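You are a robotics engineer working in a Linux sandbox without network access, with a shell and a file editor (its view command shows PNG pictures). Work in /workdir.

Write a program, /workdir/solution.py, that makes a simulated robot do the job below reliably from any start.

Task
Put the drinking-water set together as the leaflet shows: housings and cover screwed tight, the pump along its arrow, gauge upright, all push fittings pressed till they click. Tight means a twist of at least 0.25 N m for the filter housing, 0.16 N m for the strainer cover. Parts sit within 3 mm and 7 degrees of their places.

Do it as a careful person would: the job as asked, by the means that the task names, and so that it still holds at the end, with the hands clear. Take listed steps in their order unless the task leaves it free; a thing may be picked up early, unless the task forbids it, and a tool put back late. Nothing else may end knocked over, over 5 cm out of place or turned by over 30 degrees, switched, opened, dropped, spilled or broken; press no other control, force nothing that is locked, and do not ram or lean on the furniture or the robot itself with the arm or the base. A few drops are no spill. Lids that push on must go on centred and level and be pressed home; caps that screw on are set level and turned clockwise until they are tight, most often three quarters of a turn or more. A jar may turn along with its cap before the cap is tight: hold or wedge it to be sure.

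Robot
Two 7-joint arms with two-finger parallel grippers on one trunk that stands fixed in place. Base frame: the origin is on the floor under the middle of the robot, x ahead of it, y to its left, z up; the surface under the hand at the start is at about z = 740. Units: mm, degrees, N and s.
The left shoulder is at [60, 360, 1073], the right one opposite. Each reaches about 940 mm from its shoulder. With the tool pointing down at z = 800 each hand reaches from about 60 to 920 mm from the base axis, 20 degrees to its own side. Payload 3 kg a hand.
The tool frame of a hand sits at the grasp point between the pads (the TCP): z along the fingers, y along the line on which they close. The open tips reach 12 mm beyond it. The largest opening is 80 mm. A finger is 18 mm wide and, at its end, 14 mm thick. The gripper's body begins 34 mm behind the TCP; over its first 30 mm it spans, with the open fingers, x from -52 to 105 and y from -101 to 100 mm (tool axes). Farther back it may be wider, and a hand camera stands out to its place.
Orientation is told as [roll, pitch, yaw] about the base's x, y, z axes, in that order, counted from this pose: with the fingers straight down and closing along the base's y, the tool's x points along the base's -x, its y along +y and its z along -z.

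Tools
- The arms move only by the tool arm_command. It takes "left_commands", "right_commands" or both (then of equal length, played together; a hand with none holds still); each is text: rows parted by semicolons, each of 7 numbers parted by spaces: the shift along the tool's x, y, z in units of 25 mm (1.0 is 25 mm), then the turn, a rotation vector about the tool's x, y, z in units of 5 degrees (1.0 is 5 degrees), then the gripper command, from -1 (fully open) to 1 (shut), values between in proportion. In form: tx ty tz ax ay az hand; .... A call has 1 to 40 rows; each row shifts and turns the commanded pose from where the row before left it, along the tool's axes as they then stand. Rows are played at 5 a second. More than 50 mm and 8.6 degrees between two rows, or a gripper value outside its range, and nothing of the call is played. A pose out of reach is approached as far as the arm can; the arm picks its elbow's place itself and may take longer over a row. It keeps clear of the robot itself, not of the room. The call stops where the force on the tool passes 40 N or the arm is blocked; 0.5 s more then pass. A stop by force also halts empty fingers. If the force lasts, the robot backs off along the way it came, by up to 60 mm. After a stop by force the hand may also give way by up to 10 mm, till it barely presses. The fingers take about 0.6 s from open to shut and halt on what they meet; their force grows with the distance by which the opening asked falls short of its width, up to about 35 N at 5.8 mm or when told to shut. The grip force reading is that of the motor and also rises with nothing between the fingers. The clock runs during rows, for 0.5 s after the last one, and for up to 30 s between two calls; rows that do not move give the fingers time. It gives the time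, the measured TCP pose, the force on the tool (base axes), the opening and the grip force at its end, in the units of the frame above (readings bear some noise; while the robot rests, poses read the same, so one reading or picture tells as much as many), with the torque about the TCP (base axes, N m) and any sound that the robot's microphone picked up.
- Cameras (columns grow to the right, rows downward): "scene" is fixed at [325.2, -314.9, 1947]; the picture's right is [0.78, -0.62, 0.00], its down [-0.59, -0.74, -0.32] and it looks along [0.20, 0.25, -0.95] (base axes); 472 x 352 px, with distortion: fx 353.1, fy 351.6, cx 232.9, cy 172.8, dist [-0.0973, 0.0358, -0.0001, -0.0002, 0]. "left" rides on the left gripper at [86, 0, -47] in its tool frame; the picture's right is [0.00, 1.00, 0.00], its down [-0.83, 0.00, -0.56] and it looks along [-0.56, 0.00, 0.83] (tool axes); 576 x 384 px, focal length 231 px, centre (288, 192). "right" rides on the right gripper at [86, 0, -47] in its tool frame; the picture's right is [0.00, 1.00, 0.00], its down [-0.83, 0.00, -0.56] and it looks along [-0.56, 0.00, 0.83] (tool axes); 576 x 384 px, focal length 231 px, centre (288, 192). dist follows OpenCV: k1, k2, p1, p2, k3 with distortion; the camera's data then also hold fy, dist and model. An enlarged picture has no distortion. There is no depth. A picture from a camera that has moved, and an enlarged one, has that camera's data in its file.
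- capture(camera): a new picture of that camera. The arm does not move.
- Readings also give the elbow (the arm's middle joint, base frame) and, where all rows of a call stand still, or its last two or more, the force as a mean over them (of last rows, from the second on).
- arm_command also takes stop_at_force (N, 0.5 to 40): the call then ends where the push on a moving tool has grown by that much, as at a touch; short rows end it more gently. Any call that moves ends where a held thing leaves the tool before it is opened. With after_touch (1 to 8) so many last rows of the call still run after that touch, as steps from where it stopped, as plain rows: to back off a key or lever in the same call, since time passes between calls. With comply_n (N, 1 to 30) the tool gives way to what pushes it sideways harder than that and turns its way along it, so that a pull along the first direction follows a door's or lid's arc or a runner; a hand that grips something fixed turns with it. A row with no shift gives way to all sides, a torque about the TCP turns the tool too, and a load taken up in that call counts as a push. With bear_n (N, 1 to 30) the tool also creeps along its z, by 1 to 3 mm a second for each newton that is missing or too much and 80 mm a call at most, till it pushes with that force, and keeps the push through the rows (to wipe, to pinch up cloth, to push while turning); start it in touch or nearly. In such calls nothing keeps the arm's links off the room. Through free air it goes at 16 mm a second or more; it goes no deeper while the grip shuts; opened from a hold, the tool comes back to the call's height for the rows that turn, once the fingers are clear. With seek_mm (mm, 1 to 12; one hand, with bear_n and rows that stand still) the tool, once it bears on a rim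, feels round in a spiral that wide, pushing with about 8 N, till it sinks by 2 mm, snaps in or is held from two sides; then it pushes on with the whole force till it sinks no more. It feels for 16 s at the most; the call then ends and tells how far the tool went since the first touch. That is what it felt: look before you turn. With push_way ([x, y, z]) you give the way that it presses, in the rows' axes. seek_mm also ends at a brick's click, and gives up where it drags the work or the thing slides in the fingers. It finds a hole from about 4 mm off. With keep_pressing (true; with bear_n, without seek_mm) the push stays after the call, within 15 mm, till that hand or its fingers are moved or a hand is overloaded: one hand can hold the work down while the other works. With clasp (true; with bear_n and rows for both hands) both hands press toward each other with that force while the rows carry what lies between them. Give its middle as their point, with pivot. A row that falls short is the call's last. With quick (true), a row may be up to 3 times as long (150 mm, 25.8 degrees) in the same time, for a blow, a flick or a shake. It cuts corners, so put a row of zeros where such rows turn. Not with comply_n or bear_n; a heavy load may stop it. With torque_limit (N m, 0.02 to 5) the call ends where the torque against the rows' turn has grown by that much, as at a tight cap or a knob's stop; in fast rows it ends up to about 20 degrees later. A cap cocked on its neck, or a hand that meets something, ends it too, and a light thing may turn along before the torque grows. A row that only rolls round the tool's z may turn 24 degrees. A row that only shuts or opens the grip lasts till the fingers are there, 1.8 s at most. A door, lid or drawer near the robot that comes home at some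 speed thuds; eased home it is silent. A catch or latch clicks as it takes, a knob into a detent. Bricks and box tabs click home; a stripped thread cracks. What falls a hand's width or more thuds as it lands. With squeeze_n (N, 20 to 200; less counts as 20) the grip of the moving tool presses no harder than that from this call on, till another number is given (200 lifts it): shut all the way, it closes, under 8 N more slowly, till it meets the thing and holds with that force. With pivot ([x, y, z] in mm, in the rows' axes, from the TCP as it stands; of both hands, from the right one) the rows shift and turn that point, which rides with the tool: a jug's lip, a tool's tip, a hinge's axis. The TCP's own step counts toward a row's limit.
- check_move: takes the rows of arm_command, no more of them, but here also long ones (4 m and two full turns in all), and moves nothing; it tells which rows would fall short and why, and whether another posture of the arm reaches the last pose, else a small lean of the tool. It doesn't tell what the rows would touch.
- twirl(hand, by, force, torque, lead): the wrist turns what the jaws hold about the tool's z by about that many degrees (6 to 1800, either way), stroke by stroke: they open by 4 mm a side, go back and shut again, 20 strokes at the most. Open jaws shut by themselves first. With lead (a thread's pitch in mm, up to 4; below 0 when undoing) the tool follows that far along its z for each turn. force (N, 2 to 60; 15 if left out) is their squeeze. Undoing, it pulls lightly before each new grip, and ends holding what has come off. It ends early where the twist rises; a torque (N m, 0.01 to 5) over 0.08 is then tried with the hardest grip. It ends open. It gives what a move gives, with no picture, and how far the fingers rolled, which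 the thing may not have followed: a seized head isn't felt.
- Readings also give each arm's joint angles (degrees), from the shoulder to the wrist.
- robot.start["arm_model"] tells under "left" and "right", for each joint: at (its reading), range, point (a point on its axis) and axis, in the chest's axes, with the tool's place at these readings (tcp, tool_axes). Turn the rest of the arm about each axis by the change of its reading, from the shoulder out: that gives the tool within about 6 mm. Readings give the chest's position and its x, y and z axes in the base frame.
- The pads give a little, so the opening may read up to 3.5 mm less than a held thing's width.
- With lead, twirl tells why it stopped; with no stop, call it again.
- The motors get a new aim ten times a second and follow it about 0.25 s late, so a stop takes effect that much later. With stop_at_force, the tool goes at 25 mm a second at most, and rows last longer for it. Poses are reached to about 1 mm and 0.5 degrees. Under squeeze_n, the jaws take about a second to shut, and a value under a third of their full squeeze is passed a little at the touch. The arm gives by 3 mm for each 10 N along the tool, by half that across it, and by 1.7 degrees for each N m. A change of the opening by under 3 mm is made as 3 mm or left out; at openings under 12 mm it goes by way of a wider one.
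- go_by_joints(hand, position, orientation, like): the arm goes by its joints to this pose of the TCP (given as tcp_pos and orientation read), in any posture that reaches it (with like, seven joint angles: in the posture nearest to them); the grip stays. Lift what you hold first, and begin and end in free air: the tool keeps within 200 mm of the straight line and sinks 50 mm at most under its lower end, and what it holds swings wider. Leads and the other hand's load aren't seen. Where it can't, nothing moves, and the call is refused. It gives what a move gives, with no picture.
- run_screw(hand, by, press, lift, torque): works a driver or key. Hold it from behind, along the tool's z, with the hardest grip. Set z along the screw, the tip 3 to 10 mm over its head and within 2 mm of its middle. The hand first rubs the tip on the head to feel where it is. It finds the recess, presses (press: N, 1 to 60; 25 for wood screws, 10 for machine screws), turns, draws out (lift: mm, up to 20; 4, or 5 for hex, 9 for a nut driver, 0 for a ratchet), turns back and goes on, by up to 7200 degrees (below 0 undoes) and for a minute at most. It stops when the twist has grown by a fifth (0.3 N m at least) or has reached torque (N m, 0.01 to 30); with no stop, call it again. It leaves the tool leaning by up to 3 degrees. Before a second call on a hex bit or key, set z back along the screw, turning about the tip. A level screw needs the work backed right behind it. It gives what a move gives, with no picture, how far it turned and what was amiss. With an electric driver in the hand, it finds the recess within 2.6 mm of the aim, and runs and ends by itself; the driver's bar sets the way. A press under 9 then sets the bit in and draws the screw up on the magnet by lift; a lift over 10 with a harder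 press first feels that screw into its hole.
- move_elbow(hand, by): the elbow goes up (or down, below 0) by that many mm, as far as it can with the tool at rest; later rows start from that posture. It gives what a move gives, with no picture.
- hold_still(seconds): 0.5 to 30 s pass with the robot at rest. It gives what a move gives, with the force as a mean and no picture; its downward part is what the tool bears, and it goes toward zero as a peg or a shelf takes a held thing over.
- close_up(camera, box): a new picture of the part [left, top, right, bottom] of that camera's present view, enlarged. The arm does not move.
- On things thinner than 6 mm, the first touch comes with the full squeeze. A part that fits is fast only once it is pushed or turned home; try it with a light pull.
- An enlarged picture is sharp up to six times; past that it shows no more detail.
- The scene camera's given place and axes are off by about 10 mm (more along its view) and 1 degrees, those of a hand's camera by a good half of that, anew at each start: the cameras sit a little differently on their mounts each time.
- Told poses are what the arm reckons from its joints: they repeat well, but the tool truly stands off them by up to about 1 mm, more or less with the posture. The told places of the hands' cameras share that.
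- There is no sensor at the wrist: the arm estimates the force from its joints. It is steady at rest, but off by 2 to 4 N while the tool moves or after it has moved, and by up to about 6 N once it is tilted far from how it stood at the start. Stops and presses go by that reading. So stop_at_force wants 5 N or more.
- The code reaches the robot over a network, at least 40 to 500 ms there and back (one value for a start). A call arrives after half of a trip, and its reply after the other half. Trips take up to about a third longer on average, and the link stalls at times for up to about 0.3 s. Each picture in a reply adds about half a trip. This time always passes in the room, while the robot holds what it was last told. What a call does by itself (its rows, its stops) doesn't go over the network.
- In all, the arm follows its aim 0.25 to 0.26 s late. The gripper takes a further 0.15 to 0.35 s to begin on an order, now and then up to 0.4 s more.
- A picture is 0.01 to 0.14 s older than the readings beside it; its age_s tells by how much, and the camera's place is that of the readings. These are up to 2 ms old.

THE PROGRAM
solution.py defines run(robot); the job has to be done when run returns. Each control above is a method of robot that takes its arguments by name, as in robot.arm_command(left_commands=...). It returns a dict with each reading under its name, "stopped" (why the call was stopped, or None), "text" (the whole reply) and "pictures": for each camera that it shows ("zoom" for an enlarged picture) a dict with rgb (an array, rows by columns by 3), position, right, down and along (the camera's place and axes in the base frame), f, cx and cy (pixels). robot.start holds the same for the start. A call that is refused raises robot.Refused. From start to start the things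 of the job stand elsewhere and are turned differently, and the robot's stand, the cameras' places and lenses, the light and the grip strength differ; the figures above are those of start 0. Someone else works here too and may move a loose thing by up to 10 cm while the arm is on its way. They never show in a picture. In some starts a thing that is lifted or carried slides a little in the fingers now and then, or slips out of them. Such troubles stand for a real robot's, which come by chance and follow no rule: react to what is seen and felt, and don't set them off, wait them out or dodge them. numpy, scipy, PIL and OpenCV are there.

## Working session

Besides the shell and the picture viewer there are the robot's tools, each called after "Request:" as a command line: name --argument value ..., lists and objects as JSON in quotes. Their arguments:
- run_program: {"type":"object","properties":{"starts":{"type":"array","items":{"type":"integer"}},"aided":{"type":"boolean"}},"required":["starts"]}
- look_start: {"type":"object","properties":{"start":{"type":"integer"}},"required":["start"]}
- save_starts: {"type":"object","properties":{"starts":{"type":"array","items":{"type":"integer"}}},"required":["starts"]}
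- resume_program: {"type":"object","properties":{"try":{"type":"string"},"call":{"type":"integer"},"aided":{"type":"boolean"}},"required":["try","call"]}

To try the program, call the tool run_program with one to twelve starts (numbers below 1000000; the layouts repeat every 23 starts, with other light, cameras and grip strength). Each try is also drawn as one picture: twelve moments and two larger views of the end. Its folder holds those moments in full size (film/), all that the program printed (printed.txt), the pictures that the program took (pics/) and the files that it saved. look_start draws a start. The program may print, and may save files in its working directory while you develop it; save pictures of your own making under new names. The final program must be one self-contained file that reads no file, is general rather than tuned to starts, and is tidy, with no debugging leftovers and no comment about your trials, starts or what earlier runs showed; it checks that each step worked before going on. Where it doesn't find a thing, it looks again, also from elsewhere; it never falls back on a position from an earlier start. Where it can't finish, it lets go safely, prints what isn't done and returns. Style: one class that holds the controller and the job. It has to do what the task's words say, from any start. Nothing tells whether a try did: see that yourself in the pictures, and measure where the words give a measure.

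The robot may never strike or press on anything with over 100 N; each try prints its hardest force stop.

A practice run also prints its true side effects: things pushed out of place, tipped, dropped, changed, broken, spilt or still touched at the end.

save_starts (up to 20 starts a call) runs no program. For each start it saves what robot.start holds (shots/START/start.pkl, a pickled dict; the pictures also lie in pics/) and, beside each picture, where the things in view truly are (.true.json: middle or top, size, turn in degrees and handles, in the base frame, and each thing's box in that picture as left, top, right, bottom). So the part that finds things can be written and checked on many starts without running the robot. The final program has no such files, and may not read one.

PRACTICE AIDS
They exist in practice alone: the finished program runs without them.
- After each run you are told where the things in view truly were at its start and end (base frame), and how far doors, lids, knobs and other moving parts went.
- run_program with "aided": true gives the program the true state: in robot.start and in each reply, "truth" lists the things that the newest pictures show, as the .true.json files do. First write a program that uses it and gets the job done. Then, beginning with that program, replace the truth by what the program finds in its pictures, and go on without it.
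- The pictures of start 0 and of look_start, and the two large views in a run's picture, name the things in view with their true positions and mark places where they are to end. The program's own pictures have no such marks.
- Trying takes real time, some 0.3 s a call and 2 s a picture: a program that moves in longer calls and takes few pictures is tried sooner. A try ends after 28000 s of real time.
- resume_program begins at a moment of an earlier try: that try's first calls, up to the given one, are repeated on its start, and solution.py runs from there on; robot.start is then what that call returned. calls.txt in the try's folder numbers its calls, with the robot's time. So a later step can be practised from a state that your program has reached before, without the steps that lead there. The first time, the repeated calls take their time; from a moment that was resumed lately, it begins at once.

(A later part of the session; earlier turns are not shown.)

```bash
cd /workdir; f=$(find runs/093_start222 -name trace.txt); grep -v "fit pic" $f | cut -c1-190 | head -150; ls $(dirname $f) | head -5
```

```text
> seek t=1421 c=717 link pipe
looking for the link pipe
  > look_round t=1421 c=717 [674.4  -5.7 740. ]
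  match link pipe None
  match link pipe None
  match link pipe 0.14 0.14 False [ 865.1 -651.8  779. ] ax[  -0.    0. -100.] yaw-91
  > look_round t=1486 c=755 [ 865.1 -651.8  779. ]
  match link pipe 0.17 0.11 False [ 393.3 -646.9  779. ] ax[  -0.    0. -100.] yaw-107
  > look_round t=1497 c=760 [674.4  -5.7 740. ]
  match link pipe 0.36 0.34 True [731.2 -16.9 800.8] ax[-15.  42. -89.] yaw-70
  match link pipe 0.41 0.22 False [730.2  -6.8 805. ] ax[-18.   7. -98.] yaw-78
  match link pipe 0.43 0.19 False [662.4 154.2 821.8] ax[-29. -32. -90.] yaw-178
< seek False [731.2 -16.9 800.8] ax[-15.  42. -89.] yaw-70
seal ring: in place
seal ring: in place
seal ring: in place
white cartridge: in place
black cartridge: in place
orange cartridge: in place
filter housing: in place
filter housing: in place
filter housing: in place
strainer mesh: in place
strainer cover: in place
pump: in place
link pipe: in place
> mount t=1513 c=766 13 link pipe
  > pluck t=1513 c=766 link pipe left 12h w 9 open 23 at [-4.7 28.  -5.1] y [ 0.9  0.  -0.4]
      . arm_command {'squeeze_n': 200} c=774 t=1557.8 tcp [705.4 -24.1 810.5] F [0.3 0.8 5. ] w 7.5 heard None rolled None STOP None
    < take True [731.7 -16.2 801. ] ax[-16.  43. -89.] yaw-70 w 7.1
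    > set_down t=1559 c=775 
        . arm_command {'stop_at_force': 7} c=784 t=1575.8 tcp [545.9 207.4 786.6] F [ 0.8 -0.3  0.8] w 7.1 heard None rolled None STOP the force on the tool changed by as much as was 
      < lower True off [ 0.2 -0.4  2.7] F [ 0.8 -0.3  0.8]
    > seek t=1579 c=787 link pipe
looking for the link pipe
      > look_round t=1579 c=787 [525.9 226.6 740. ]
      match link pipe 0.26 0.50 True [520.9 221.6 780.6] ax[  -0.   -0. -100.] yaw-121
    < seek False [520.9 221.6 780.6] ax[  -0.   -0. -100.] yaw-121
  < pluck [520.9 221.6 780.6] ax[  -0.   -0. -100.] yaw-121
  > pluck t=1587 c=793 link pipe left 7h w 71 open 80 at [ 1.1  0.  19.9] y [-0. -1. -0.]
      . arm_command {'squeeze_n': 200} c=798 t=1617.1 tcp [519.8 220.1 758.8] F [ 0.5  0.5 -0.6] w 70.0 heard None rolled None STOP None
    < take True [520.6 221.1 779.4] ax[  -0.    0. -100.] yaw-122 w 70.0
    > set_down t=1618 c=799 
        . arm_command {'stop_at_force': 7} c=804 t=1629.0 tcp [561.6 148.7 759.1] F [0.1 0.3 1.6] w 70.0 heard None rolled None STOP the force on the tool changed by as much as was 
      < lower True off [ 0.5 -0.6  0.2] F [0.1 0.3 1.6]
    > seek t=1632 c=807 link pipe
looking for the link pipe
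      > look_round t=1632 c=807 [560.5 149.4 740. ]
      match link pipe 0.37 0.59 True [560.8 149.8 779.4] ax[   0.   -0. -100.] yaw-31
    < seek False [560.8 149.8 779.4] ax[   0.   -0. -100.] yaw-31
  < pluck [560.8 149.8 779.4] ax[   0.   -0. -100.] yaw-31
  > pluck t=1638 c=812 link pipe left 14h w 71 open 80 at [ 0.5  0.  19.6] y [ 0. -1. -0.]
      . arm_command {'squeeze_n': 200} c=823 t=1673.2 tcp [561.1 149.4 760. ] F [ 0.6 -0.1 -0.5] w 70.0 heard None rolled None STOP None
    < take True [561.  149.8 779.2] ax[   0.   -0. -100.] yaw-31 w 70.0
    > set_down t=1674 c=824 
      . arm_command {} c=825 t=1676.1 tcp [561.2 150.  835.9] F [ 0.6 -1.3  0.5] w 59.8 heard None rolled None STOP the held thing left the tool; the commanded pose
the arm was stopped: stopped in row 3 (left hand): the held thing left the tool; the commanded pose is now the measured one
  > seek t=1677 c=826 link pipe
looking for the link pipe
    > look_round t=1677 c=826 [561.  150.1 740. ]
    match link pipe 0.35 0.56 True [564.5 151.3 779.5] ax[   0.   -0. -100.] yaw-8
  < seek False [564.5 151.3 779.5] ax[   0.   -0. -100.] yaw-8
  > pluck t=1684 c=832 link pipe left 1 w 71 open 80 at [-0.5 -0.1 18.4] y [ 0. -1. -0.]
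      . arm_command {'squeeze_n': 200} c=843 t=1718.6 tcp [563.1 151.6 760.8] F [ 0.3  0.  -1.3] w 70.0 heard None rolled None STOP None
    < take True [564.3 151.5 779.1] ax[   0.   -0. -100.] yaw-8 w 70.0
    > set_down t=1720 c=844 
        . arm_command {'stop_at_force': 7} c=855 t=1735.4 tcp [541.  -79.4 760.8] F [-1.   1.1  0. ] w 70.0 heard None rolled None STOP the force on the tool changed by as much as was 
      < lower True off [ 0.8 -0.3  0.2] F [-1.   1.1  0. ]
    > seek t=1739 c=858 link pipe
looking for the link pipe
      > look_round t=1739 c=858 [540.7 -80.3 740. ]
      match link pipe 0.40 0.55 True [540.1 -79.4 780. ] ax[  -0.   -0. -100.] yaw-98
    < seek False [540.1 -79.4 780. ] ax[  -0.   -0. -100.] yaw-98
  < pluck [540.1 -79.4 780. ] ax[  -0.   -0. -100.] yaw-98
  > pluck t=1745 c=863 link pipe left 1 w 71 open 80 at [ 0.4  0.1 19.7] y [ 0.1 -1.  -0. ]
      . arm_command {'squeeze_n': 200} c=874 t=1780.8 tcp [539.1 -80.  759.3] F [ 1.1 -0.4  0.2] w 69.7 heard None rolled None STOP None
    < take True [540.2 -79.6 779. ] ax[  -0.    0. -100.] yaw-98 w 69.7
    > set_down t=1782 c=875 
        . arm_command {'stop_at_force': 7} c=884 t=1794.0 tcp [540.6 -80.4 759.2] F [-1.1 -1.2 -0.2] w 69.7 heard None rolled None STOP the force on the tool changed by as much as was 
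      < lower True off [ 0.6 -0.6 -0.1] F [-1.1 -1.2 -0.2]
    > seek t=1798 c=887 link pipe
looking for the link pipe
      > look_round t=1798 c=887 [540.7 -80.6 740. ]
      match link pipe 0.41 0.59 True [540.8 -80.3 779.7] ax[  -0.   -0. -100.] yaw-98
    < seek False [540.8 -80.3 779.7] ax[  -0.   -0. -100.] yaw-98
  < pluck [540.8 -80.3 779.7] ax[  -0.   -0. -100.] yaw-98
  > pluck t=1804 c=892 link pipe left 5h w 71 open 80 at [-0.9  0.  18.9] y [-0. -1. -0.]
      . arm_command {'squeeze_n': 200} c=903 t=1840.3 tcp [540.6 -80.  759.6] F [ 0.8 -0.5 -0.1] w 70.0 heard None rolled None STOP None
    < take True [540.6 -80.7 779. ] ax[  -0.    0. -100.] yaw-98 w 70.0
    > set_down t=1842 c=904 
        . arm_command {'stop_at_force': 7} c=915 t=1856.3 tcp [560.3 150.1 760. ] F [-0.1 -1.3  1.2] w 70.0 heard None rolled None STOP the force on the tool changed by as much as was 
      < lower True off [ 0.9 -0.3  0.2] F [-0.1 -1.3  1.2]
    > seek t=1860 c=918 link pipe
looking for the link pipe
      > look_round t=1860 c=918 [561.  149.7 740. ]
      match link pipe 0.35 0.54 True [560.  150.4 779.6] ax[   0.   -0. -100.] yaw-38
    < seek False [560.  150.4 779.6] ax[   0.   -0. -100.] yaw-38
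  < pluck [560.  150.4 779.6] ax[   0.   -0. -100.] yaw-38
  > pluck t=1865 c=923 link pipe left 7h w 71 open 80 at [ 0.  -0.  19.8] y [-0. -1.  0.]
      . arm_command {'squeeze_n': 200} c=934 t=1901.2 tcp [560.5 150.2 759.4] F [-0.1  0.1 -0.2] w 70.0 heard None rolled None STOP None
    < take True [560.4 150.5 779. ] ax[   0.   -0. -100.] yaw-38 w 70.0
    > set_down t=1902 c=935 
      < lower True off [ 0.9 -0.6 -0.2] F [-0.5 -0.3  5.2]
    > seek t=1920 c=949 link pipe
looking for the link pipe
      > look_round t=1920 c=949 [560.8 149.4 740. ]
      match link pipe 0.36 0.57 True [561.1 149.2 779.7] ax[   0.   -0. -100.] yaw-38
    < seek False [561.1 149.2 779.7] ax[   0.   -0. -100.] yaw-38
  < pluck [561.1 149.2 779.7] ax[   0.   -0. -100.] yaw-38
  > pluck t=1925 c=954 link pipe left 8h w 71 open 80 at [ 0.4  0.  19.4] y [ 0. -1. -0.]
      . arm_command {'squeeze_n': 200} c=962 t=1958.3 tcp [561.2 148.7 760. ] F [-0.9 -0.2  0. ] w 70.0 heard None rolled None STOP None
    < take True [560.9 149.2 779.1] ax[   0.   -0. -100.] yaw-38 w 70.0
    > set_down t=1960 c=963 
        . arm_command {'stop_at_force': 7} c=972 t=1971.9 tcp [560.9 149.8 760.1] F [-0.8  1.1  0.5] w 70.0 heard None rolled None STOP the force on the tool changed by as much as was 
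      < lower True off [0.6 0.1 0.3] F [-0.8  1.1  0.5]
    > seek t=1976 c=975 link pipe
looking for the link pipe
      > look_round t=1976 c=975 [560.5 150.1 740. ]
      match link pipe 0.37 0.54 True [560.8 150.2 779.8] ax[   0.   -0. -100.] yaw-37
    < seek False [560.8 150.2 779.8] ax[   0.   -0. -100.] yaw-37
  < pluck [560.8 150.2 779.8] ax[   0.   -0. -100.] yaw-37
  > pluck t=1981 c=980 link pipe left 4h w 71 open 80 at [-0.5 -0.  17.4] y [ 0. -1. -0.]
      . arm_command {'squeeze_n': 200} c=988 t=2014.0 tcp [560.6 151.1 761.5] F [-0.5  0.5  1.7] w 70.0 heard None rolled None STOP None
    < take True [560.8 150.3 779. ] ax[   0.   -0. -100.] yaw-37 w 70.0
    > set_down t=2015 c=989 
        . arm_command {'stop_at_force': 7} c=998 t=2027.6 tcp [559.5 150.8 761.5] F [-0.7  0.   1.2] w 70.0 heard None rolled None STOP the force on the tool changed by as much as was 
      < lower True off [-0.   0.4  0.1] F [-0.7  0.   1.2]
    > seek t=2031 c=1001 link pipe
looking for the link pipe
      > look_round t=2031 c=1001 [560.  150.5 740. ]
      match link pipe 0.36 0.57 True [560.2 151.  779.6] ax[   0.   -0. -100.] yaw-37
    < seek False [560.2 151.  779.6] ax[   0.   -0. -100.] yaw-37
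  < pluck [560.2 151.  779.6] ax[   0.   -0. -100.] yaw-37
  > pluck t=2036 c=1006 link pipe left 6h w 71 open 80 at [ 0.1 -0.  19. ] y [-0. -1.  0.]
      . arm_command {'squeeze_n': 200} c=1017 t=2071.9 tcp [560.7 150.6 760.9] F [-0.1 -0.2 -0.2] w 70.0 heard None rolled None STOP None
    < take True [560.3 150.7 779. ] ax[   0.   -0. -100.] yaw-37 w 70.0
    > set_down t=2073 c=1018 
      < lower True off [ 0.2 -0.  -0.1] F [0.  2.4 5.4]
    > seek t=2089 c=1030 link pipe
looking for the link pipe
      > look_round t=2089 c=1030 [560.2 150.1 740. ]
      match link pipe 0.34 0.60 True [560.9 150.1 779.1] ax[  -0.   -0. -100.] yaw-37
    < seek False [560.9 150.1 779.1] ax[  -0.   -0. -100.] yaw-37
  < pluck [560.9 150.1 779.1] ax[  -0.   -0. -100.] yaw-37
  > pluck t=2094 c=1035 link pipe left 5h w 71 open 80 at [-0.   0.  19.1] y [-0.1 -1.   0. ]
      . arm_command {'squeeze_n': 200} c=1046 t=2130.4 tcp [561.5 150.3 760.1] F [-0.2  0.4  0.8] w 70.0 heard None rolled None STOP None
    < take True [561.  149.9 779. ] ax[  -0.   -0. -100.] yaw-37 w 70.0
    > set_down t=2132 c=1047 
        . arm_command {'stop_at_force': 7} c=1055 t=2143.4 tcp [561.  149.1 760. ] F [-0.9  1.4  0.7] w 70.0 heard None rolled None STOP the force on the tool changed by as much as was 
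      < lower True off [ 0.8 -0.8 -0. ] F [-0.9  1.4  0.7]
calls.txt
f022_1.jpg
f025_2.jpg
f028_3.jpg
f031_4.jpg
```

View /workdir/runs/093_start222/film.png

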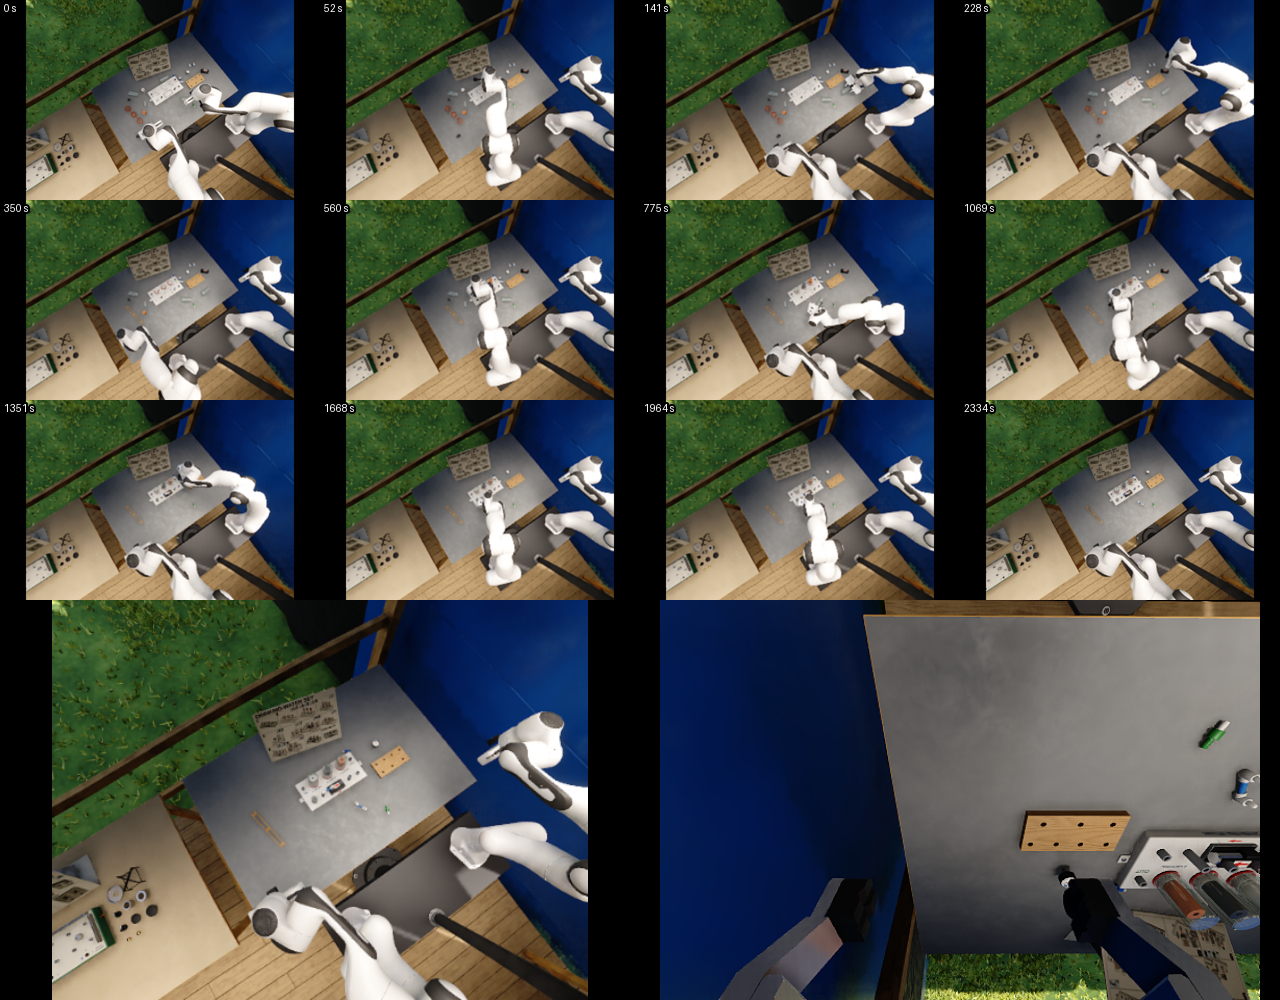

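```bash
cd /workdir; sed -n 95,233p src/20_models.py
```

```text
def finger_solids(opening, margin=0.0):
    """The two fingers in the tool's frame."""
    pieces = ((9, 0, 14, -8, 12), (10, 2, 21, -22, -8), (11, 7, 27, -36, -22))
    return [block("hand", (-width - margin, width + margin),
                  sorted((side * (opening / 2 + inner - margin), side * (opening / 2 + outer + margin))),
                  (back - margin, front + margin))
            for side in (-1, 1) for width, inner, outer, back, front in pieces]


def grasps(width, opening, ways, offset=0.0, turns=(0,), roll=0, cost=0.0, at=(0, 0, 0), soft=False):
    """Tool poses in a part's frame. ways: leans from the part's axis, each with the TCP's height on that axis.

    From leans of 35 degrees on, the TCP stands off the axis, so that the fingertips clear the table when the part lies.
    Each also tells how far the jaws are shut, how far their reading may then be off the width, and where they let go.
    """
    frames = [pose(at, turn(spin * Z))
              @ pose((-offset * (lean > 35), 0, height), turn(-lean * Y) @ DOWN @ turn((flip + roll) * Z))
              for lean, height in ways for spin in turns for flip in (0, 180)]
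    shut, leeway, slack = (RING_SQUASHED, 20.0, 30) if soft else (0.0, 4.5, 10)
    return [Record(frame=frame, width=width, opening=opening, shut=shut, leeway=leeway,
                   release=min(width + slack, opening), cost=cost) for frame in frames]


def kind(name, model, rests, spins=1, level=TABLE, solids=None, holds=(), lays=1, squeeze=200, presses=(), twin=None):
    """A sort of thing.

    rests: the ways it can lie, the usual one first; lays: how many of them it may be put down in;
    spins: how often it repeats about its z; level: what it is expected on; holds: its grasps;
    presses: the points by which it is pressed home; twin: an axis about which it looks much the same after half a turn.
    Its record also tells, as plain, the share of its edges that has to show for it to count as seen.
    """
    twin = None if twin is None else pose(model.middle, turn(180 * twin)) @ pose(-model.middle)
    return Record(name=name, shape=model, rests=rests, spins=spins, level=level, solids=solids or model.solids,
                  holds=holds, lays=lays, squeeze=squeeze, presses=presses, twin=twin,
                  plain=0.22 if model.clear else 0.3)


PLATE = plate_shape()
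UPRIGHT, LYING, OVERTURNED = np.eye(3), turn(90 * Y), turn(180 * Y)
ROUND = 24

BASE = kind("base plate", PLATE, [UPRIGHT],
            solids=PLATE.solids + [block("white", (-12.5, 12.5), (-201.5, 201.5), (-23, -20))]
            + [rod("grey", 5, -20, -17, (0, y)) for y in (-190.5, 190.5)])
LEAFLET = kind("leaflet", shape([block("paper", (0, 1), (-211, 211), (0, 302))], spacing=6), [turn(30 * Y)],
               solids=[block("paper", (-2, 150), (-216, 216), (-2, 306))])
BOARD = kind("board", shape([block("wood", (-48.5, 48.5), (-101.5, 101.5), (0, 17))], spacing=4), [UPRIGHT], 2)
RACK = kind("rack", shape([block("wood", (-123, 123), ys, (0, 8)) for ys in ((-15, -9), (9, 15))], spacing=4),
            [UPRIGHT], 2, solids=[block("wood", (-123, 123), (-15, 15), (0, 8))])

RING = kind("seal ring", tube_shape("red", 29, 22.8, 5, hole="grey"), [UPRIGHT], ROUND, TABLE + 8,
            holds=grasps(42, 72, [(0, 6.2)], soft=True)
            + grasps(42, 72, [(15, 8), (30, 9), (44, 9)], cost=1.5, soft=True)
            + grasps(42, 72, [(0, 13.6), (15, 15.5)], cost=7, soft=True)
            + grasps(42, 63, [(0, 10), (0, 14.2), (15, 16.1), (30, 17.1)], cost=12, soft=True))
RING_WALL = Record(solids=[rod("red", 3.1, 0, 5, at[:2]) for at in circle(25.9, (0, 0, 0), count=40)])
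CARTRIDGES = [kind(colour + " cartridge", tube_shape(colour, 17, 5.56, 70, side), [UPRIGHT, LYING], ROUND,
                   lays=2, squeeze=20,
                   holds=grasps(34, 54, [(0, 55), (15, 55), (30, 55), (45, 54), (58, 52), (90, 35)])
                   + grasps(34, 43, [(0, 60), (20, 62), (45, 60), (90, 35), (125, 16)], 4, cost=2))
              for colour, side in (("white", "pale"), ("black", None), ("orange", None))]
HOUSING = kind("filter housing", cup_shape(27.5, 23, 105), [LYING, UPRIGHT, OVERTURNED], ROUND, lays=2, twin=X,
               holds=grasps(55, 78, [(0, 88), (20, 88), (42, 86), (55, 84), (90, 52)])
               + grasps(55, 66, [(42, 86), (65, 80), (90, 52), (90, 25), (90, 80), (115, 25), (138, 19)], 6, cost=2))
MESH = kind("strainer mesh", mesh_shape(), [UPRIGHT, LYING], ROUND, lays=2, squeeze=20,
            holds=grasps(23, 44, [(0, 27), (15, 28), (30, 29), (45, 26), (90, 17)], 5.5)
            + grasps(23, 31, [(0, 36), (20, 37), (45, 31), (90, 17), (130, 10)], 5.5, cost=2))
COVER = kind("strainer cover", cup_shape(20, 15, 56), [LYING, UPRIGHT, OVERTURNED], ROUND, lays=2, twin=X,
             holds=grasps(40, 62, [(0, 46), (20, 44), (42, 42), (55, 40), (90, 28)])
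             + grasps(40, 50, [(42, 42), (65, 36), (90, 28), (115, 20), (138, 14)], 6, cost=2)
             + grasps(56, 70, [(90, 28)], 13, roll=90, cost=3))
PUMP = kind("pump", pump_shape(), [UPRIGHT, turn(99 * Y), turn(-99 * Y)], presses=[(0, 0, 36)], twin=Z,
            holds=grasps(74, 80, [(0, 49.5)]) + grasps(74, 80, [(15, 51), (30, 52), (48, 52)], 7, (0, 180), cost=0.5)
            + grasps(22, 48, [(0, 42), (15, 43), (30, 44)], turns=(90, -90), cost=2)
            + grasps(18, 40, [(48, 52)], 6, range(0, 181, 30), cost=5, at=(0, -28, 0))
            + grasps(18, 40, [(48, 52)], 6, range(180, 361, 30), cost=5, at=(0, 28, 0)))
LINK = kind("link pipe", link_shape(), [LYING, UPRIGHT, OVERTURNED], 2,
            presses=[(0, 0, 35), (0, 27.5, 39), (0, -27.5, 39)],
            holds=grasps(71, 80, [(0, 30), (40, 28), (48, 28), (56, 28), (72, 27), (108, 24), (130, 23)], 9)
            + grasps(71, 80, [(90, 26)], 6)
            + grasps(12, 28, [(90, 30)], 6, roll=90, cost=2)
            + grasps(12, 28, [(90, 30)], 10, turns=(-35, -18, 18, 35), roll=90, cost=3))
TAILS = [kind(colour + " hose tail", tail_shape(colour), [LYING, UPRIGHT, OVERTURNED], ROUND, presses=[(0, 0, 47)],
              holds=grasps(18, 40, [(0, 30), (40, 25), (48, 25), (56, 25), (72, 23), (108, 20), (130, 19)], 8)
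              + grasps(18, 40, [(90, 21)], 5)
              + grasps(18, 26, [(45, 25), (90, 21), (130, 19)], 8, cost=2)
              + grasps(47, 60, [(90, 23.5)], 9, roll=90, cost=3))
         for colour in ("blue", "green")]
GAUGE = kind("gauge", gauge_shape(True), [UPRIGHT, OVERTURNED, turn(55 * Y), LYING], presses=[(0, 0, 39)],
             holds=grasps(38, 58, [(0, 33)], turns=range(0, 180, 15))
             + grasps(38, 58, [(18, 34), (34, 35), (50, 35)], turns=range(0, 360, 20), cost=0.3))
# A gauge that has fallen over is stood in its socket whichever way its label faces, and taken again from there.
FALLEN_GAUGE = kind("gauge", gauge_shape(False), GAUGE.rests[::-1], ROUND, lays=2,
                    holds=grasps(38, 58, [(0, 33), (18, 34), (34, 35), (50, 35)], 3)
                    + grasps(38, 50, [(40, 35), (55, 33), (72, 31), (90, 30)], 3, cost=2)
                    + grasps(38, 50, [(115, 22), (130, 21), (145, 21)], 3, cost=2))


def fitting(sort, at, seat, entry, finish=None, torque=0.0, release=None):
    """A step of the leaflet; finish names how the part is made fast.

    Heights of the part's foot over the plate: at home (seat), at first contact (entry), where it is let go (release)
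    and where it then comes to rest (landing).
    """
    release = seat if release is None else release
    return Record(sort=sort, at=at, seat=seat, entry=entry, finish=finish, torque=torque, release=release,
                  landing={"screw": release, "press": release - 1}.get(finish, seat),
                  turns=360 * (release - seat) / THREAD_PITCH)


STEPS = [altered(step, number=number) for number, step in enumerate([
    *(fitting(RING, HEADS[i], 0, 39, "tuck", release=16) for i in (2, 0, 1)),
    *(fitting(sort, at, 21, 39) for sort, at in zip(CARTRIDGES, HEADS)),
    *(fitting(HOUSING, at, 6, 91, "screw", torque=0.5, release=15) for at in HEADS),
    fitting(MESH, STRAINER, 15, 27),
    fitting(COVER, STRAINER, 1, 49, "screw", torque=0.35, release=10),
    fitting(PUMP, (FRONT, 0), 1, 8, "press", release=2),
    *(fitting(LINK, (FRONT, y), 37, 52, "press", release=41) for y in (55.5, -55.5)),
    *(fitting(sort, at, 6, 20, "press", release=10) for sort, at in zip(TAILS, (INLET, OUTLET))),
    fitting(GAUGE, GAUGE_SOCKET, 6, 20, "press", release=10),
])]


def last_step(sort):
    return [step for step in STEPS if step.sort.name == sort.name][-1]


def middle_of(thing):
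    return carry(thing.frame, thing.sort.shape.middle)


def hull_of(thing):
    return carry(thing.frame, thing.sort.shape.hull)


def blockers_of(things):
    return [(thing.sort.solids, thing.frame) for thing in things]
```

```bash
cd /workdir; sed -n 76,320p src/60_room.py
```

```text
def backed_off(tools, distance=35.0):
    """Tool poses drawn back as steeply as the fingers can slide off what is between them."""
    return shifted(tools, distance * unit(Z - tools[..., 2:3, 1] * tools[..., :3, 1]))


def awkwardness(tools):
    """What speaks against tool poses that lean far or have the camera below the fingers."""
    tilts = angle_between(tools[:, :3, 2], -Z)
    return (tilts / 75) ** 2 + 6 * ramp(tilts, 50, 80) + np.maximum(-tools[:, 2, 0], 0)


def tool_costs(maps, tools, widths, openings):
    """For each hand and tool pose how awkward it is to come down there; inf where it can't be done."""
    widths, openings = (np.broadcast_to(values, len(tools)) for values in (widths, openings))
    costs = np.where(reach_left(tools) > 0, awkwardness(tools), np.inf)
    for part in batches(np.isfinite(costs).any(0)):
        touching = headroom(maps, hand_points(tools[part], widths[part], openings[part])) < 1
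        costs[:, part] += np.where(touching.T, MARGIN_COSTS, 0).max(1)
    for part in batches(np.isfinite(costs).any(0) & (np.abs(tools[:, 2, 1]) > 0.1)):
        touching = headroom(maps[:1], hand_points(backed_off(tools[part]), openings[part]))[0] < 1
        costs[:, part] += np.where(touching, np.inf, 0)
    for cost, hand, parked in zip(costs, HANDS, HANDS[::-1]):
        cost += 8 * ramp(norm((tools - PARKS[parked])[:, :2, 3]), 300, 150)
        for lift in (0, LIFT):
            for part in batches(np.isfinite(cost)):
                stance = posture(hand, shifted(tools[part], lift * Z))
                clear = headroom(maps[-1:], wrist_points(arm_at(hand, stance.joints)))[0] > 0
                cost[part] += np.where(clear, 0.25 * stance.strain, np.inf)
    return costs


def batches(chosen, size=1000):
    numbers = np.flatnonzero(chosen)
    return [numbers[first:first + size] for first in range(0, len(numbers), size)]


def plan_route(maps, hand, joints, tool, openings, load):
    """Joint readings along the lowest way by the joints to over a tool pose; None if no way is clear.

    The way begins over the tool's present place. load: the points of a held thing in the tool's frame.
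    """
    start = arm_at(hand, joints).tool
    levels = np.arange(min(start[2, 3], tool[2, 3]), 1150, 20.0)
    ends = [posture(hand, shifted(end, np.maximum(levels - end[2, 3], 0)[:, None] * Z), like)
            for end, like in ((start, joints), (tool, posture(hand, tool).joints))]
    for level, first, last, strain in zip(levels, ends[0].joints, ends[1].joints, ends[0].strain + ends[1].strain):
        path = np.linspace(joints if level <= start[2, 3] else first, last, 37)
        arm = arm_at(hand, path)
        points = np.concatenate([hand_points(arm.tool, *openings), wrist_points(arm), carry(arm.tool, load)], 1)
        if np.isfinite(strain) and headroom(maps[-1:], points).min() > 12:
            return path
    return None


# ---------------------------------------------------------------- planning

def misgivings(tools, failed):
    """What speaks against tool poses that are like some that have failed."""
    probes = [(0, 50, 0), (0, -50, 0), (0, 0, -100)]
    return sum(4 * ramp(norm(carry(tools, probes) - carry(tool, probes)).max(-1), 30, 8) for tool in failed)


def hold_costs(maps, sort, holds, frames, steepest, letting_go=False, failed=()):
    """For a thing at each of the poses and each mode (a hand and a hold): the cost and the tool's pose.

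    steepest: how far the line on which the jaws close may slope.
    """
    spins = pose(axes=about(2, np.arange(sort.spins) * 360 / sort.spins))
    tools = frames[:, None, None] @ spins @ np.array([hold.frame for hold in holds])[:, None]
    slopes = np.abs(tools[..., 2, 1])
    usable = (slopes < steepest) & (tools[..., 2, 2] < -0.2)
    jaws = [(hold.release - 9, hold.release) if letting_go else (hold.width, hold.opening) for hold in holds]
    widths, openings, extras = np.c_[jaws, [hold.cost for hold in holds]][np.nonzero(usable)[1]].T
    costs = np.full((len(SIDES),) + usable.shape, np.inf)
    costs[:, usable] = (tool_costs(maps, tools[usable], widths, openings)
                        + extras / 2 + 6 * slopes[usable] + misgivings(tools[usable], failed))
    tools = np.take_along_axis(tools[None], costs.argmin(-1)[..., None, None, None], 3)[:, :, :, 0]
    return Record(costs=np.hstack(costs.min(-1)), tools=np.concatenate(tools, 1))


def body_points(thing):
    """Points a little inside a resting thing's skin."""
    points = carry(thing.frame, np.vstack([outline(thing.sort.shape, 1e4 * axis)[0] for axis in (X, Y)]))
    return points - 4 * unit((points - middle_of(thing)) * (1, 1, 0)) + 3 * Z


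def evolve(judge, ranges, count, keep, shares, seed=0):
    """The judge's verdict on the samples with the lowest marks. In each round the best stray by a share of a range."""
    (low, high), random = np.transpose(ranges), np.random.default_rng(seed)
    samples = random.uniform(low, high, (count, len(low)))
    for share in shares:
        marks = np.concatenate([judge(samples[part]).marks for part in batches(np.ones(len(samples)))])
        best = samples[np.argsort(marks)[:keep]]
        samples = np.vstack([best, np.clip(random.normal(np.repeat(best, 9, 0), share * (high - low)), low, high)])
    return judge(best)


def crowding(gaps):
    """What speaks against gaps that fall short."""
    return 3 * np.sqrt(np.maximum(-gaps, 0)).sum(0)


def odd_pick(maps, thing, lengthwise):
    """The best grasp of a lying round thing at any place, lean and roll, also askew, so that the jaws turn it."""
    own, skin = height_maps([thing], floor=0)[:1], carry(inverse(thing.frame), body_points(thing))
    body, down = max(thing.sort.solids, key=lambda solid: (solid.half[0], solid.half[2])), heading(-thing.frame[2])
    if lengthwise:
        width, radius = 2 * thing.sort.shape.middle[2], thing.sort.solids[0].radii[0]
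        ranges = [(width / 2,) * 2, (90, 90), (-radius - 8, radius + 8), (-15, 15)]
    else:
        width, radius, room = 2 * body.half[0], 0, body.half[2] - 0.3 * body.half.min()
        ranges = [(body.centre[2] - room, body.centre[2] + room), (25, 155), (0, 0), (-30, 30)]
    ranges += [(down - 32, down + 32), (0, 11), (-6, 6), (width + 7, min(width + 24, 80)), (-1, 1)]

    def judge(samples):
        height, lean, sideways, skew, spin, offset, aside, openings, flip = samples.T
        axes = about(1, -lean) @ DOWN @ about(2, 180 * (flip > 0) + 90 * lengthwise)
        frames = pose(axes=about(2, spin)) @ pose(np.c_[-offset, sideways, height], axes)
        tools = thing.frame @ frames
        tools = pose(tools[:, :3, 3] + aside[:, None] * tools[:, :3, 1] * (1, 1, 0), about(2, skew) @ tools[:, :3, :3])
        points = hand_points(tools, openings, width)
        gaps = np.array([headroom(maps[:1], points)[0] - 2, headroom(own, hand_points(tools, openings))[0] - 1,
                         headroom(maps[:1], carry(tools @ inverse(frames), skin))[0], reach_left(tools).max(0) - 3])
        depth = 12 * np.sin(np.radians(lean)) + 9 * np.abs(np.cos(np.radians(lean))) - offset
        bite = np.minimum(depth, 9 - np.abs(sideways)) + radius
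        flaws = (5 * ramp(bite, 9, 1) ** 2 + np.abs(skew) / 10 + np.abs(aside) / 6
                 + np.abs(height - body.centre[2]) / 40 + 6 * np.abs(tools[:, 2, 1]) + misgivings(tools, thing.failed))
        return Record(marks=flaws + awkwardness(tools) + 2 * (headroom(maps[1:2], points)[0] < 1) + crowding(gaps),
                      flaws=np.where(gaps.min(0) > -0.5, flaws, np.inf), tools=tools, frames=frames, openings=openings)

    best = evolve(judge, ranges, 5000, 150, (0.15, 0.1, 0.06, 0.04, 0.02, 0.01, 0))
    costs = tool_costs(maps, best.tools, width, best.openings) + best.flaws + 1
    i = costs.min(0).argmin()
    hold = altered(thing.sort.holds[0], frame=best.frames[i], width=width, opening=best.openings[i],
                   release=min(width + 10, best.openings[i]), cost=4.0)
    return Record(hold=hold, costs=costs[:, i], tool=best.tools[i])


def pick_costs(others, thing, thorough=True):
    """The holds for taking a thing and, for each mode, the cost and the tool's pose."""
    sort, maps = thing.sort, height_maps(others)
    usual = hold_costs(maps, sort, sort.holds, thing.frame[None], 0.55, failed=thing.failed)
    odd = Record(hold=sort.holds[0], costs=np.inf, tool=np.eye(4))
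    if thorough and usual.costs.min() > 3.5 and sort.spins == ROUND and abs(thing.frame[2, 2]) < 0.3:
        ways = (False, True)[:1 + (sort.shape.middle[2] < 36)]
        odd = min((odd_pick(maps, thing, lengthwise) for lengthwise in ways), key=lambda pick: pick.costs.min())
    ends = len(sort.holds) * np.array([1, 2])
    return Record(holds=sort.holds + [odd.hold], costs=np.insert(usual.costs[0], ends, odd.costs),
                  tools=np.insert(usual.tools[0], ends, odd.tool, 0))


def pick_cost(others, thing, thorough=True):
    return pick_costs(others, thing, thorough).costs.min()


def lay_poses(maps, sort, count=12):
    """Poses in which a thing may be put down on the roomiest spots of the table."""
    room = cv2.distanceTransform(np.uint8(maps[0] <= TABLE), cv2.DIST_L2, 5)[::5, ::5] * MAP_CELL
    grid = MAP_CORNER + 5 * MAP_CELL * np.moveaxis(np.indices(room.shape), 0, -1)
    near = (grid[..., 0] > 380) & (shoulder_distance(grid) < 700) & (np.abs(grid[..., 1]) < 480)
    appeal = np.where(near & (room > min(sort.shape.reach, 45) + 22),
                      np.minimum(room, 100) - 0.2 * norm(grid - (520, 0)), -np.inf)
    frames = []
    while count and np.isfinite(appeal.max()):
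        cell = np.unravel_index(appeal.argmax(), appeal.shape)
        for rest in sort.rests[:sort.lays]:
            repeats = sort.spins if abs(rest[2, 2]) > 0.99 else 1
            frames += [resting(sort.shape, turn(yaw * Z) @ rest, grid[cell], TABLE)
                       for yaw in np.arange(0, 360 / repeats, 30)]
        appeal[norm(grid - grid[cell]) < 80] = -np.inf
        count -= 1
    return np.array(frames).reshape(-1, 4, 4)


def plan_leg(others, sort, holds, starting, goal, lay=False):
    """The next carry on the cheapest way to the goal; None if there is no way.

    starting: what it costs to begin in each mode. With lay, this carry has to end on the table.
    """
    final = hold_costs(height_maps(others, filled=Record(sort=sort, frame=goal)), sort, holds, goal[None], 0.55,
                       letting_go=True)
    onward, direct = np.full(len(starting), np.inf), final.costs[0] + (np.inf if lay else 0)
    if (starting + direct).min() > starting.min() + LEG_COST:
        maps = height_maps(others)
        spots = lay_poses(maps, sort)
        laid = hold_costs(maps, sort, holds, spots, 0.2)
        laid.costs += EDGE_COST * ramp(carry(spots, sort.shape.middle)[:, :1], 500, 380)
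        regrasp = LEG_COST * (3 if sort is GAUGE else 1)
        for _ in range(3 if len(spots) else 0):
            remaining = (laid.costs + np.minimum(final.costs[0], onward)).min(1) + regrasp
            onward = (laid.costs + remaining[:, None]).min(0)
    total = starting + np.minimum(direct, onward)
    mode = total.argmin()
    if not np.isfinite(total[mode]):
        return None
    hold, last = holds[mode % len(holds)], direct[mode] <= onward[mode]
    tool = final.tools[0, mode] if last else laid.tools[(laid.costs[:, mode] + remaining).argmin(), mode]
    return Record(cost=total[mode], mode=mode, hand=HANDS[mode // len(holds)], hold=hold, last=last,
                  target=tool @ inverse(hold.frame))


# Points on a pad, and for each its zone: the middle (0, 1), the rim (2) and just beyond it (3).
PAD = np.array([(x, 0, z) for x in (-11.5, -7.5, -5, 0, 5, 7.5, 11.5) for z in (-10.5, -6.5, -4, 2, 8, 10.5, 14.5)])
PAD_ZONES = np.abs(np.indices((7, 7)) - 3).max(0).ravel()


def pinch(solids, tools):
    """For tool poses in a thing's frame: the middle and width of what the pads meet, and the flaws of that pinch."""
    enter, leave = np.moveaxis([crossing(solid, carry(tools, PAD), tools[:, None, :3, 1]) for solid in solids], 1, 0)
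    near, far = np.where(enter < leave, enter, 99).min(0), np.where(enter < leave, leave, -99).max(0)
    core, pad, beyond = (np.maximum(far - near, 0)[:, PAD_ZONES <= zone].max(1) for zone in (1, 2, 3))
    first, last = near[:, PAD_ZONES <= 2].min(1), far[:, PAD_ZONES <= 2].max(1)
    width = np.maximum(last - first, 0)
    flaws = 1.5 * (beyond - pad) + 4 * ramp(pad - core, 0, 8) + (width - pad) / 3 + 4 * ramp(pad, 5, 0) + 9 * (pad == 0)
    return (first + last) / 2, width, flaws


def plan_pluck(others, thing):
    """Any pinch by which a thing can be lifted out of a tight place; None if there is none."""
    body, hull = RING_WALL if thing.sort is RING else thing.sort, hull_of(thing)
    maps, own = height_maps(others), height_maps([Record(sort=body, frame=thing.frame)], floor=0)[:1]
    ranges = [*zip(hull.min(0), hull.max(0) + 12 * Z), (-55, 55), (-55, 55), (-200, 200), (6, 20)]

    def judge(samples):
        place, tilt, yaw, slack = samples[:, :3], samples[:, 3:6] * (1, 1, 0), samples[:, 5], samples[:, 6]
        tools = pose(place, turn(tilt) @ about(2, yaw) @ DOWN)
        centre, widths, flaws = pinch(body.solids, inverse(thing.frame) @ tools)
        tools, openings = shifted(tools, centre[:, None] * tools[:, :3, 1]), np.minimum(widths + slack, 80)
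        fingers = np.concatenate([hand_points(backed_off(tools, back), openings) for back in (0, 12)], 1)
        slope = np.abs(tools[:, 2, 1])
        gaps = np.array([headroom(maps[:1], fingers)[0] - 2, headroom(maps[:1], hand_points(tools, widths))[0] - 2,
                         headroom(own, fingers)[0], reach_left(tools).max(0) - 3, 50 * (0.6 - slope)])
        flaws += norm(tools[:, :3, 3] - middle_of(thing)) / 25 + 3 * slope + 6 / slack + misgivings(tools, thing.failed)
        good, costs = (gaps.min(0) > -0.5) & (flaws < 14), np.full((len(HANDS), len(tools)), np.inf)
        costs[:, good] = tool_costs(maps, tools[good], widths[good], openings[good]) + flaws[good]
        return Record(marks=flaws + awkwardness(tools) + crowding(gaps) + 5 * np.isinf(costs).all(0),
                      costs=costs, tools=tools, widths=widths, openings=openings)

    best = evolve(judge, ranges, 12000, 300, (0.12, 0.1, 0.08, 0.06, 0.04, 0.03, 0.02, 0.01, 0), len(thing.failed))
    side, i = np.unravel_index(best.costs.argmin(), best.costs.shape)
    hold = Record(frame=inverse(thing.frame) @ best.tools[i], width=best.widths[i], opening=best.openings[i], shut=0.0,
                  leeway=max(best.widths[i] - 2, 3))
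    return Record(hand=HANDS[side], tool=best.tools[i], hold=hold) if np.isfinite(best.costs.min()) else None
```

```bash
cd /workdir
sed -n 1,94p src/20_models.py; sed -n 1,75p src/60_room.py; cat src/00_head.py
```

```text
# ---------------------------------------------------------------- the set

TABLE = 740.0
PLATE_TOP = TABLE + 23
# Places on the base plate, in its own frame.
BACK, FRONT = 42.0, -45.0
HEADS = [(BACK, 88.0), (BACK, 0.0), (BACK, -88.0)]
STRAINER, GAUGE_SOCKET, INLET, OUTLET = (FRONT, 137.0), (FRONT, -140.0), (BACK, 152.0), (BACK, -152.0)
RISERS = [(FRONT, 83.0), (FRONT, -83.0)]
THREAD_PITCH, RING_SQUASHED, RING_EASED = 3.0, 35.5, 50.0


def arrow(x, half, neck, barb, shaft, height):
    """A red arrow that points along -y."""
    side = [(x + barb, -neck), (x + shaft, -neck), (x + shaft, half)]
    return patch("red", [(x, -half)] + side + [(2 * x - u, v) for u, v in side[::-1]], height)


def plate_shape():
    """The base plate: origin in the middle of its top, x away from the robot."""
    solids = [block("white", (-84.5, 84.5), (-179.3, 179.3), (-23, 0))]
    marks = []
    for at in HEADS:
        solids += [rod("white", 21, 0, 21, at), rod("white", 5, 21, 36, at, rims=()),
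                   rod("white", 5, 36, 39, at, taper=3, rims=(1,))]
    solids += [rod("white", 13.9, 0, 12.6, STRAINER), rod("white", 8, 12.6, 24, STRAINER, rims=()),
               rod("white", 8, 24, 27, STRAINER, taper=6.2, rims=(1,))]
    for at, height in ((INLET, 20), (OUTLET, 20), (GAUGE_SOCKET, 20), (RISERS[0], 50), (RISERS[1], 50)):
        solids.append(rod("grey", 8.8, 0, height, at))
        marks.append(spot("black", 4.8, (*at, height)))
    for side in (-1, 1):
        solids += [block("grey", sorted((FRONT + side * 23, FRONT + side * 26)), (-47, 47), (0, 8)),
                   block("grey", (FRONT - 23, FRONT + 23), sorted((side * 44, side * 47)), (0, 8))]
    return shape(solids, marks, 3.0)


def tube_shape(colour, radius, bore, height, side=None, hole="black"):
    solids = [rod(side or colour, radius, 0, height)]
    marks = [spot(colour, radius, (0, 0, height)), spot(colour, radius, (0, 0, 0), -1)] if side else []
    return shape(solids, marks + [spot(hole, bore, (0, 0, height)), spot(hole, bore, (0, 0, 0), -1)])


def mesh_shape():
    solids = [rod("black", 11.4, 0, 3, rims=(0,)), rod("steel", 11.4, 3, 31), rod("black", 11.4, 31, 34, rims=(1,))]
    return shape(solids, [spot("black", 8.8, (0, 0, 34)), spot("black", 8.8, (0, 0, 0), -1)])


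def cup_shape(radius, bore, height):
    """A clear housing or cover: origin in the middle of its mouth."""
    return shape([rod("clear", radius, 0, height - 2.3),
                  rod("clear", radius, height - 2.3, height, taper=radius - 3.6, rims=(1,)),
                  rod("clear", bore, 0, height - 4.9)], clear=True)


def stem(at=(0, 0)):
    """The part of a push fitting that goes into a socket."""
    return [rod("white", 3.3, 0, 2.2, at, taper=4.6), rod("white", 4.6, 2.2, 14, at, rims=(1,))]


def pump_shape():
    solids = [block("black", (-22, 22), (-43, 43), (0, 4)), block("black", (-17.5, 17.5), (10, 42), (4, 30)),
              rod("grey", 13, -40, 10, (0, 19.5), axis=1), block("black", (-11, 11), (-40, 40), (29, 36))]
    solids += [rod("grey", 9, 36, 50, (0, y)) for y in (-28, 28)]
    marks = [spot("black", 4.9, (0, y, 50)) for y in (-28, 28)]
    marks += [patch("white", [(-9.3, -17.3), (9.3, -17.3), (9.3, 17.3), (-9.3, 17.3)], 36),
              arrow(0, 15.4, 1.8, 8.1, 2.5, 36)]
    return shape(solids, marks)


def link_shape():
    solids = [rod("blue", 5, -13.4, 13.4, (0, 30), axis=1, rims=())]
    for side in (-1, 1):
        at = (0, side * 27.5)
        solids += stem(at)
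        solids += [rod("white", 8, 14, 36.7, at), rod("white", 8, 36.7, 39, at, taper=5.5, rims=(1,)),
                   rod("white", 7.5, *sorted((side * 13.4, side * 27.5)), (0, 30), axis=1, rims=(int(side < 0),))]
    return shape(solids, spacing=1.5)


def tail_shape(colour):
    barbs = [rod(colour, 5.5, z, z + 5, taper=4.4) for z in (32, 37, 42)]
    return shape(stem() + [rod(colour, 9, 14, 28), rod(colour, 4.4, 28, 32, rims=(0,))] + barbs, spacing=1.0)


def gauge_shape(marked):
    solids = stem() + [rod("grey", 7, 14, 22.5), rod("black", 19, 22.5, 37.5),
                       rod("black", 19, 37.5, 39, taper=17.1, rims=())]
    marks = [spot("white", 17.1, (0, 0, 39)), spot("black", 2, (0, 0, 39))]
    if marked:
        marks += [patch("blue", [(-15.2, -4.8), (-10.2, -4.8), (-10.2, 4.8), (-15.2, 4.8)], 39),
                  patch("black", [(0.4, 0.4), (-0.4, -0.4), (-11.2, 10.6), (-10.6, 11.2)], 39)]
    return shape(solids, marks, 1.2)


# ---------------------------------------------------------------- room for the hand

MAP_CORNER, MAP_CELL, MAP_SIZE = np.array([100.0, -900.0]), 2.0, (600, 900)
MARGINS, MARGIN_COSTS = (2, 4, 8, 16), (np.inf, 2.0, 1.0, 0.3)
# What one more carry costs, and a spot at the table's front edge; how far the arm has to be able to rise from a grasp.
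LEG_COST, EDGE_COST, LIFT = 5.0, 1.5, 110.0


def height_maps(things, floor=TABLE, filled=None):
    """The heights of the things' tops, for each margin once, raised and widened by it.

    Posts and sockets that go into or round the thing filled are left out.
    """
    heights = np.zeros(MAP_SIZE, np.float32)
    for thing in things:
        back = inverse(thing.frame)
        for solid in thing.sort.solids:
            corners = carry(thing.frame, solid.corners)
            top = np.append(corners.mean(0)[:2], corners[:, 2].max())
            if filled and distance_to(filled.sort.solids, carry(inverse(filled.frame), top)) < 0:
                continue
            bounds = (np.array([corners.min(0), corners.max(0)])[:, :2] - MAP_CORNER) // MAP_CELL
            low, high = np.clip(bounds + [[0], [2]], 0, MAP_SIZE).astype(int)
            window = heights[low[0]:high[0], low[1]:high[1]]
            cells = MAP_CORNER + MAP_CELL * (low + np.moveaxis(np.indices(window.shape), 0, -1))
            enter, leave = crossing(solid, carry(back, np.insert(cells, 2, top[2], axis=2)), -back[:3, 2])
            window[:] = np.maximum(window, (top[2] - enter) * (enter < leave))
    discs = [cv2.getStructuringElement(cv2.MORPH_ELLIPSE, (int(2 * margin / MAP_CELL) + 1,) * 2) for margin in MARGINS]
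    return [np.maximum(cv2.dilate(heights, disc) + margin / 2, floor) for disc, margin in zip(discs, MARGINS)]


def headroom(maps, points):
    """For each map and each set of points, how far the set stays over the map."""
    cells = np.clip(np.rint((points[..., :2] - MAP_CORNER) / MAP_CELL), 0, np.array(MAP_SIZE) - 1).astype(np.int32)
    index = cells[..., 0] * MAP_SIZE[1] + cells[..., 1]
    return np.array([(points[..., 2] - heights.ravel()[index]).min(-1) for heights in maps])


def band(profile, low, high, spacing, axis=1):
    """Points on the skin of a profile that is drawn out along a main axis."""
    corners = np.array(profile, float)
    rim = np.vstack([np.linspace(a, b, int(np.ceil(norm(b - a) / spacing)), endpoint=False)
                     for a, b in zip(corners, np.roll(corners, 1, 0))])
    return np.vstack([np.insert(rim, axis, at, axis=1)
                      for at in np.linspace(low, high, int(np.ceil((high - low) / spacing)) + 1)])


# Points on the skin of a finger, of the rest of the hand with its camera, and of the lower half of a unit ball.
FINGER = np.vstack([band([(x, z) for x, _, z in solid.corners[[0, 1, 5, 4]]], *solid.corners[[0, 2], 1], 7)
                    for solid in finger_solids(0)[3:]])
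PALM = np.vstack([band([(-20, -34), (20, -34), (20, -55), (-20, -55)], -102, 102, 11),
                  band([(-22, -70), (22, -70), (25, -118), (-25, -118)], -102, 102, 17),
                  band([(46, 12), (23, 104), (-23, 104), (-46, 12),
                        (-43, -20), (-24, -41), (0, -47), (24, -41), (43, -20)], -160, -104, 14, axis=2),
                  band([(-52, -45), (-20, -45), (-20, -85), (-52, -85)], -17, 17, 12),
                  band([(100, -52), (112, -71), (93, -85), (20, -102), (20, -90), (76, -66)], -17, 17, 12),
                  *(circle(49, (0, 0, z), count=12) for z in (-180, -205, -230, -260, -290))])
BOWL = np.vstack([circle(np.cos(dip), (0, 0, -np.sin(dip)), count=count)
                  for dip, count in ((0, 12), (0.7, 10), (1.3, 4))])


def hand_points(tools, *openings):
    """Points on the hand at tool poses, with the fingers at each of the openings."""
    fingers = [carry(tools, FINGER * (1, side, 1)) + side * np.reshape(opening, (-1, 1, 1)) / 2 * tools[:, None, :3, 1]
               for opening in openings for side in (-1, 1)]
    return np.concatenate([carry(tools, PALM)] + fingers, 1)


def wrist_points(arm):
    """Points on the lower side of the wrist and the forearm."""
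    forearm = arm.elbow - arm.wrist
    return np.concatenate([(arm.wrist + share * forearm)[:, None] + radius * BOWL
                           for share, radius in ((0, 85), (0.3, 75), (0.6, 75))], 1)


"""Puts the drinking-water set together as its leaflet shows.

Parts are found and measured by fitting their shapes to the hand cameras' pictures. A small planner
picks grasps, and regrasps on the table, that the arms reach without touching anything else.
Units are mm, degrees and N; poses are 4 x 4 matrices in the base frame.
"""
from collections import Counter
from functools import cache
from itertools import islice, product
from types import SimpleNamespace as Record

import cv2
import numpy as np
from scipy.optimize import least_squares
from scipy.spatial.transform import Rotation
```

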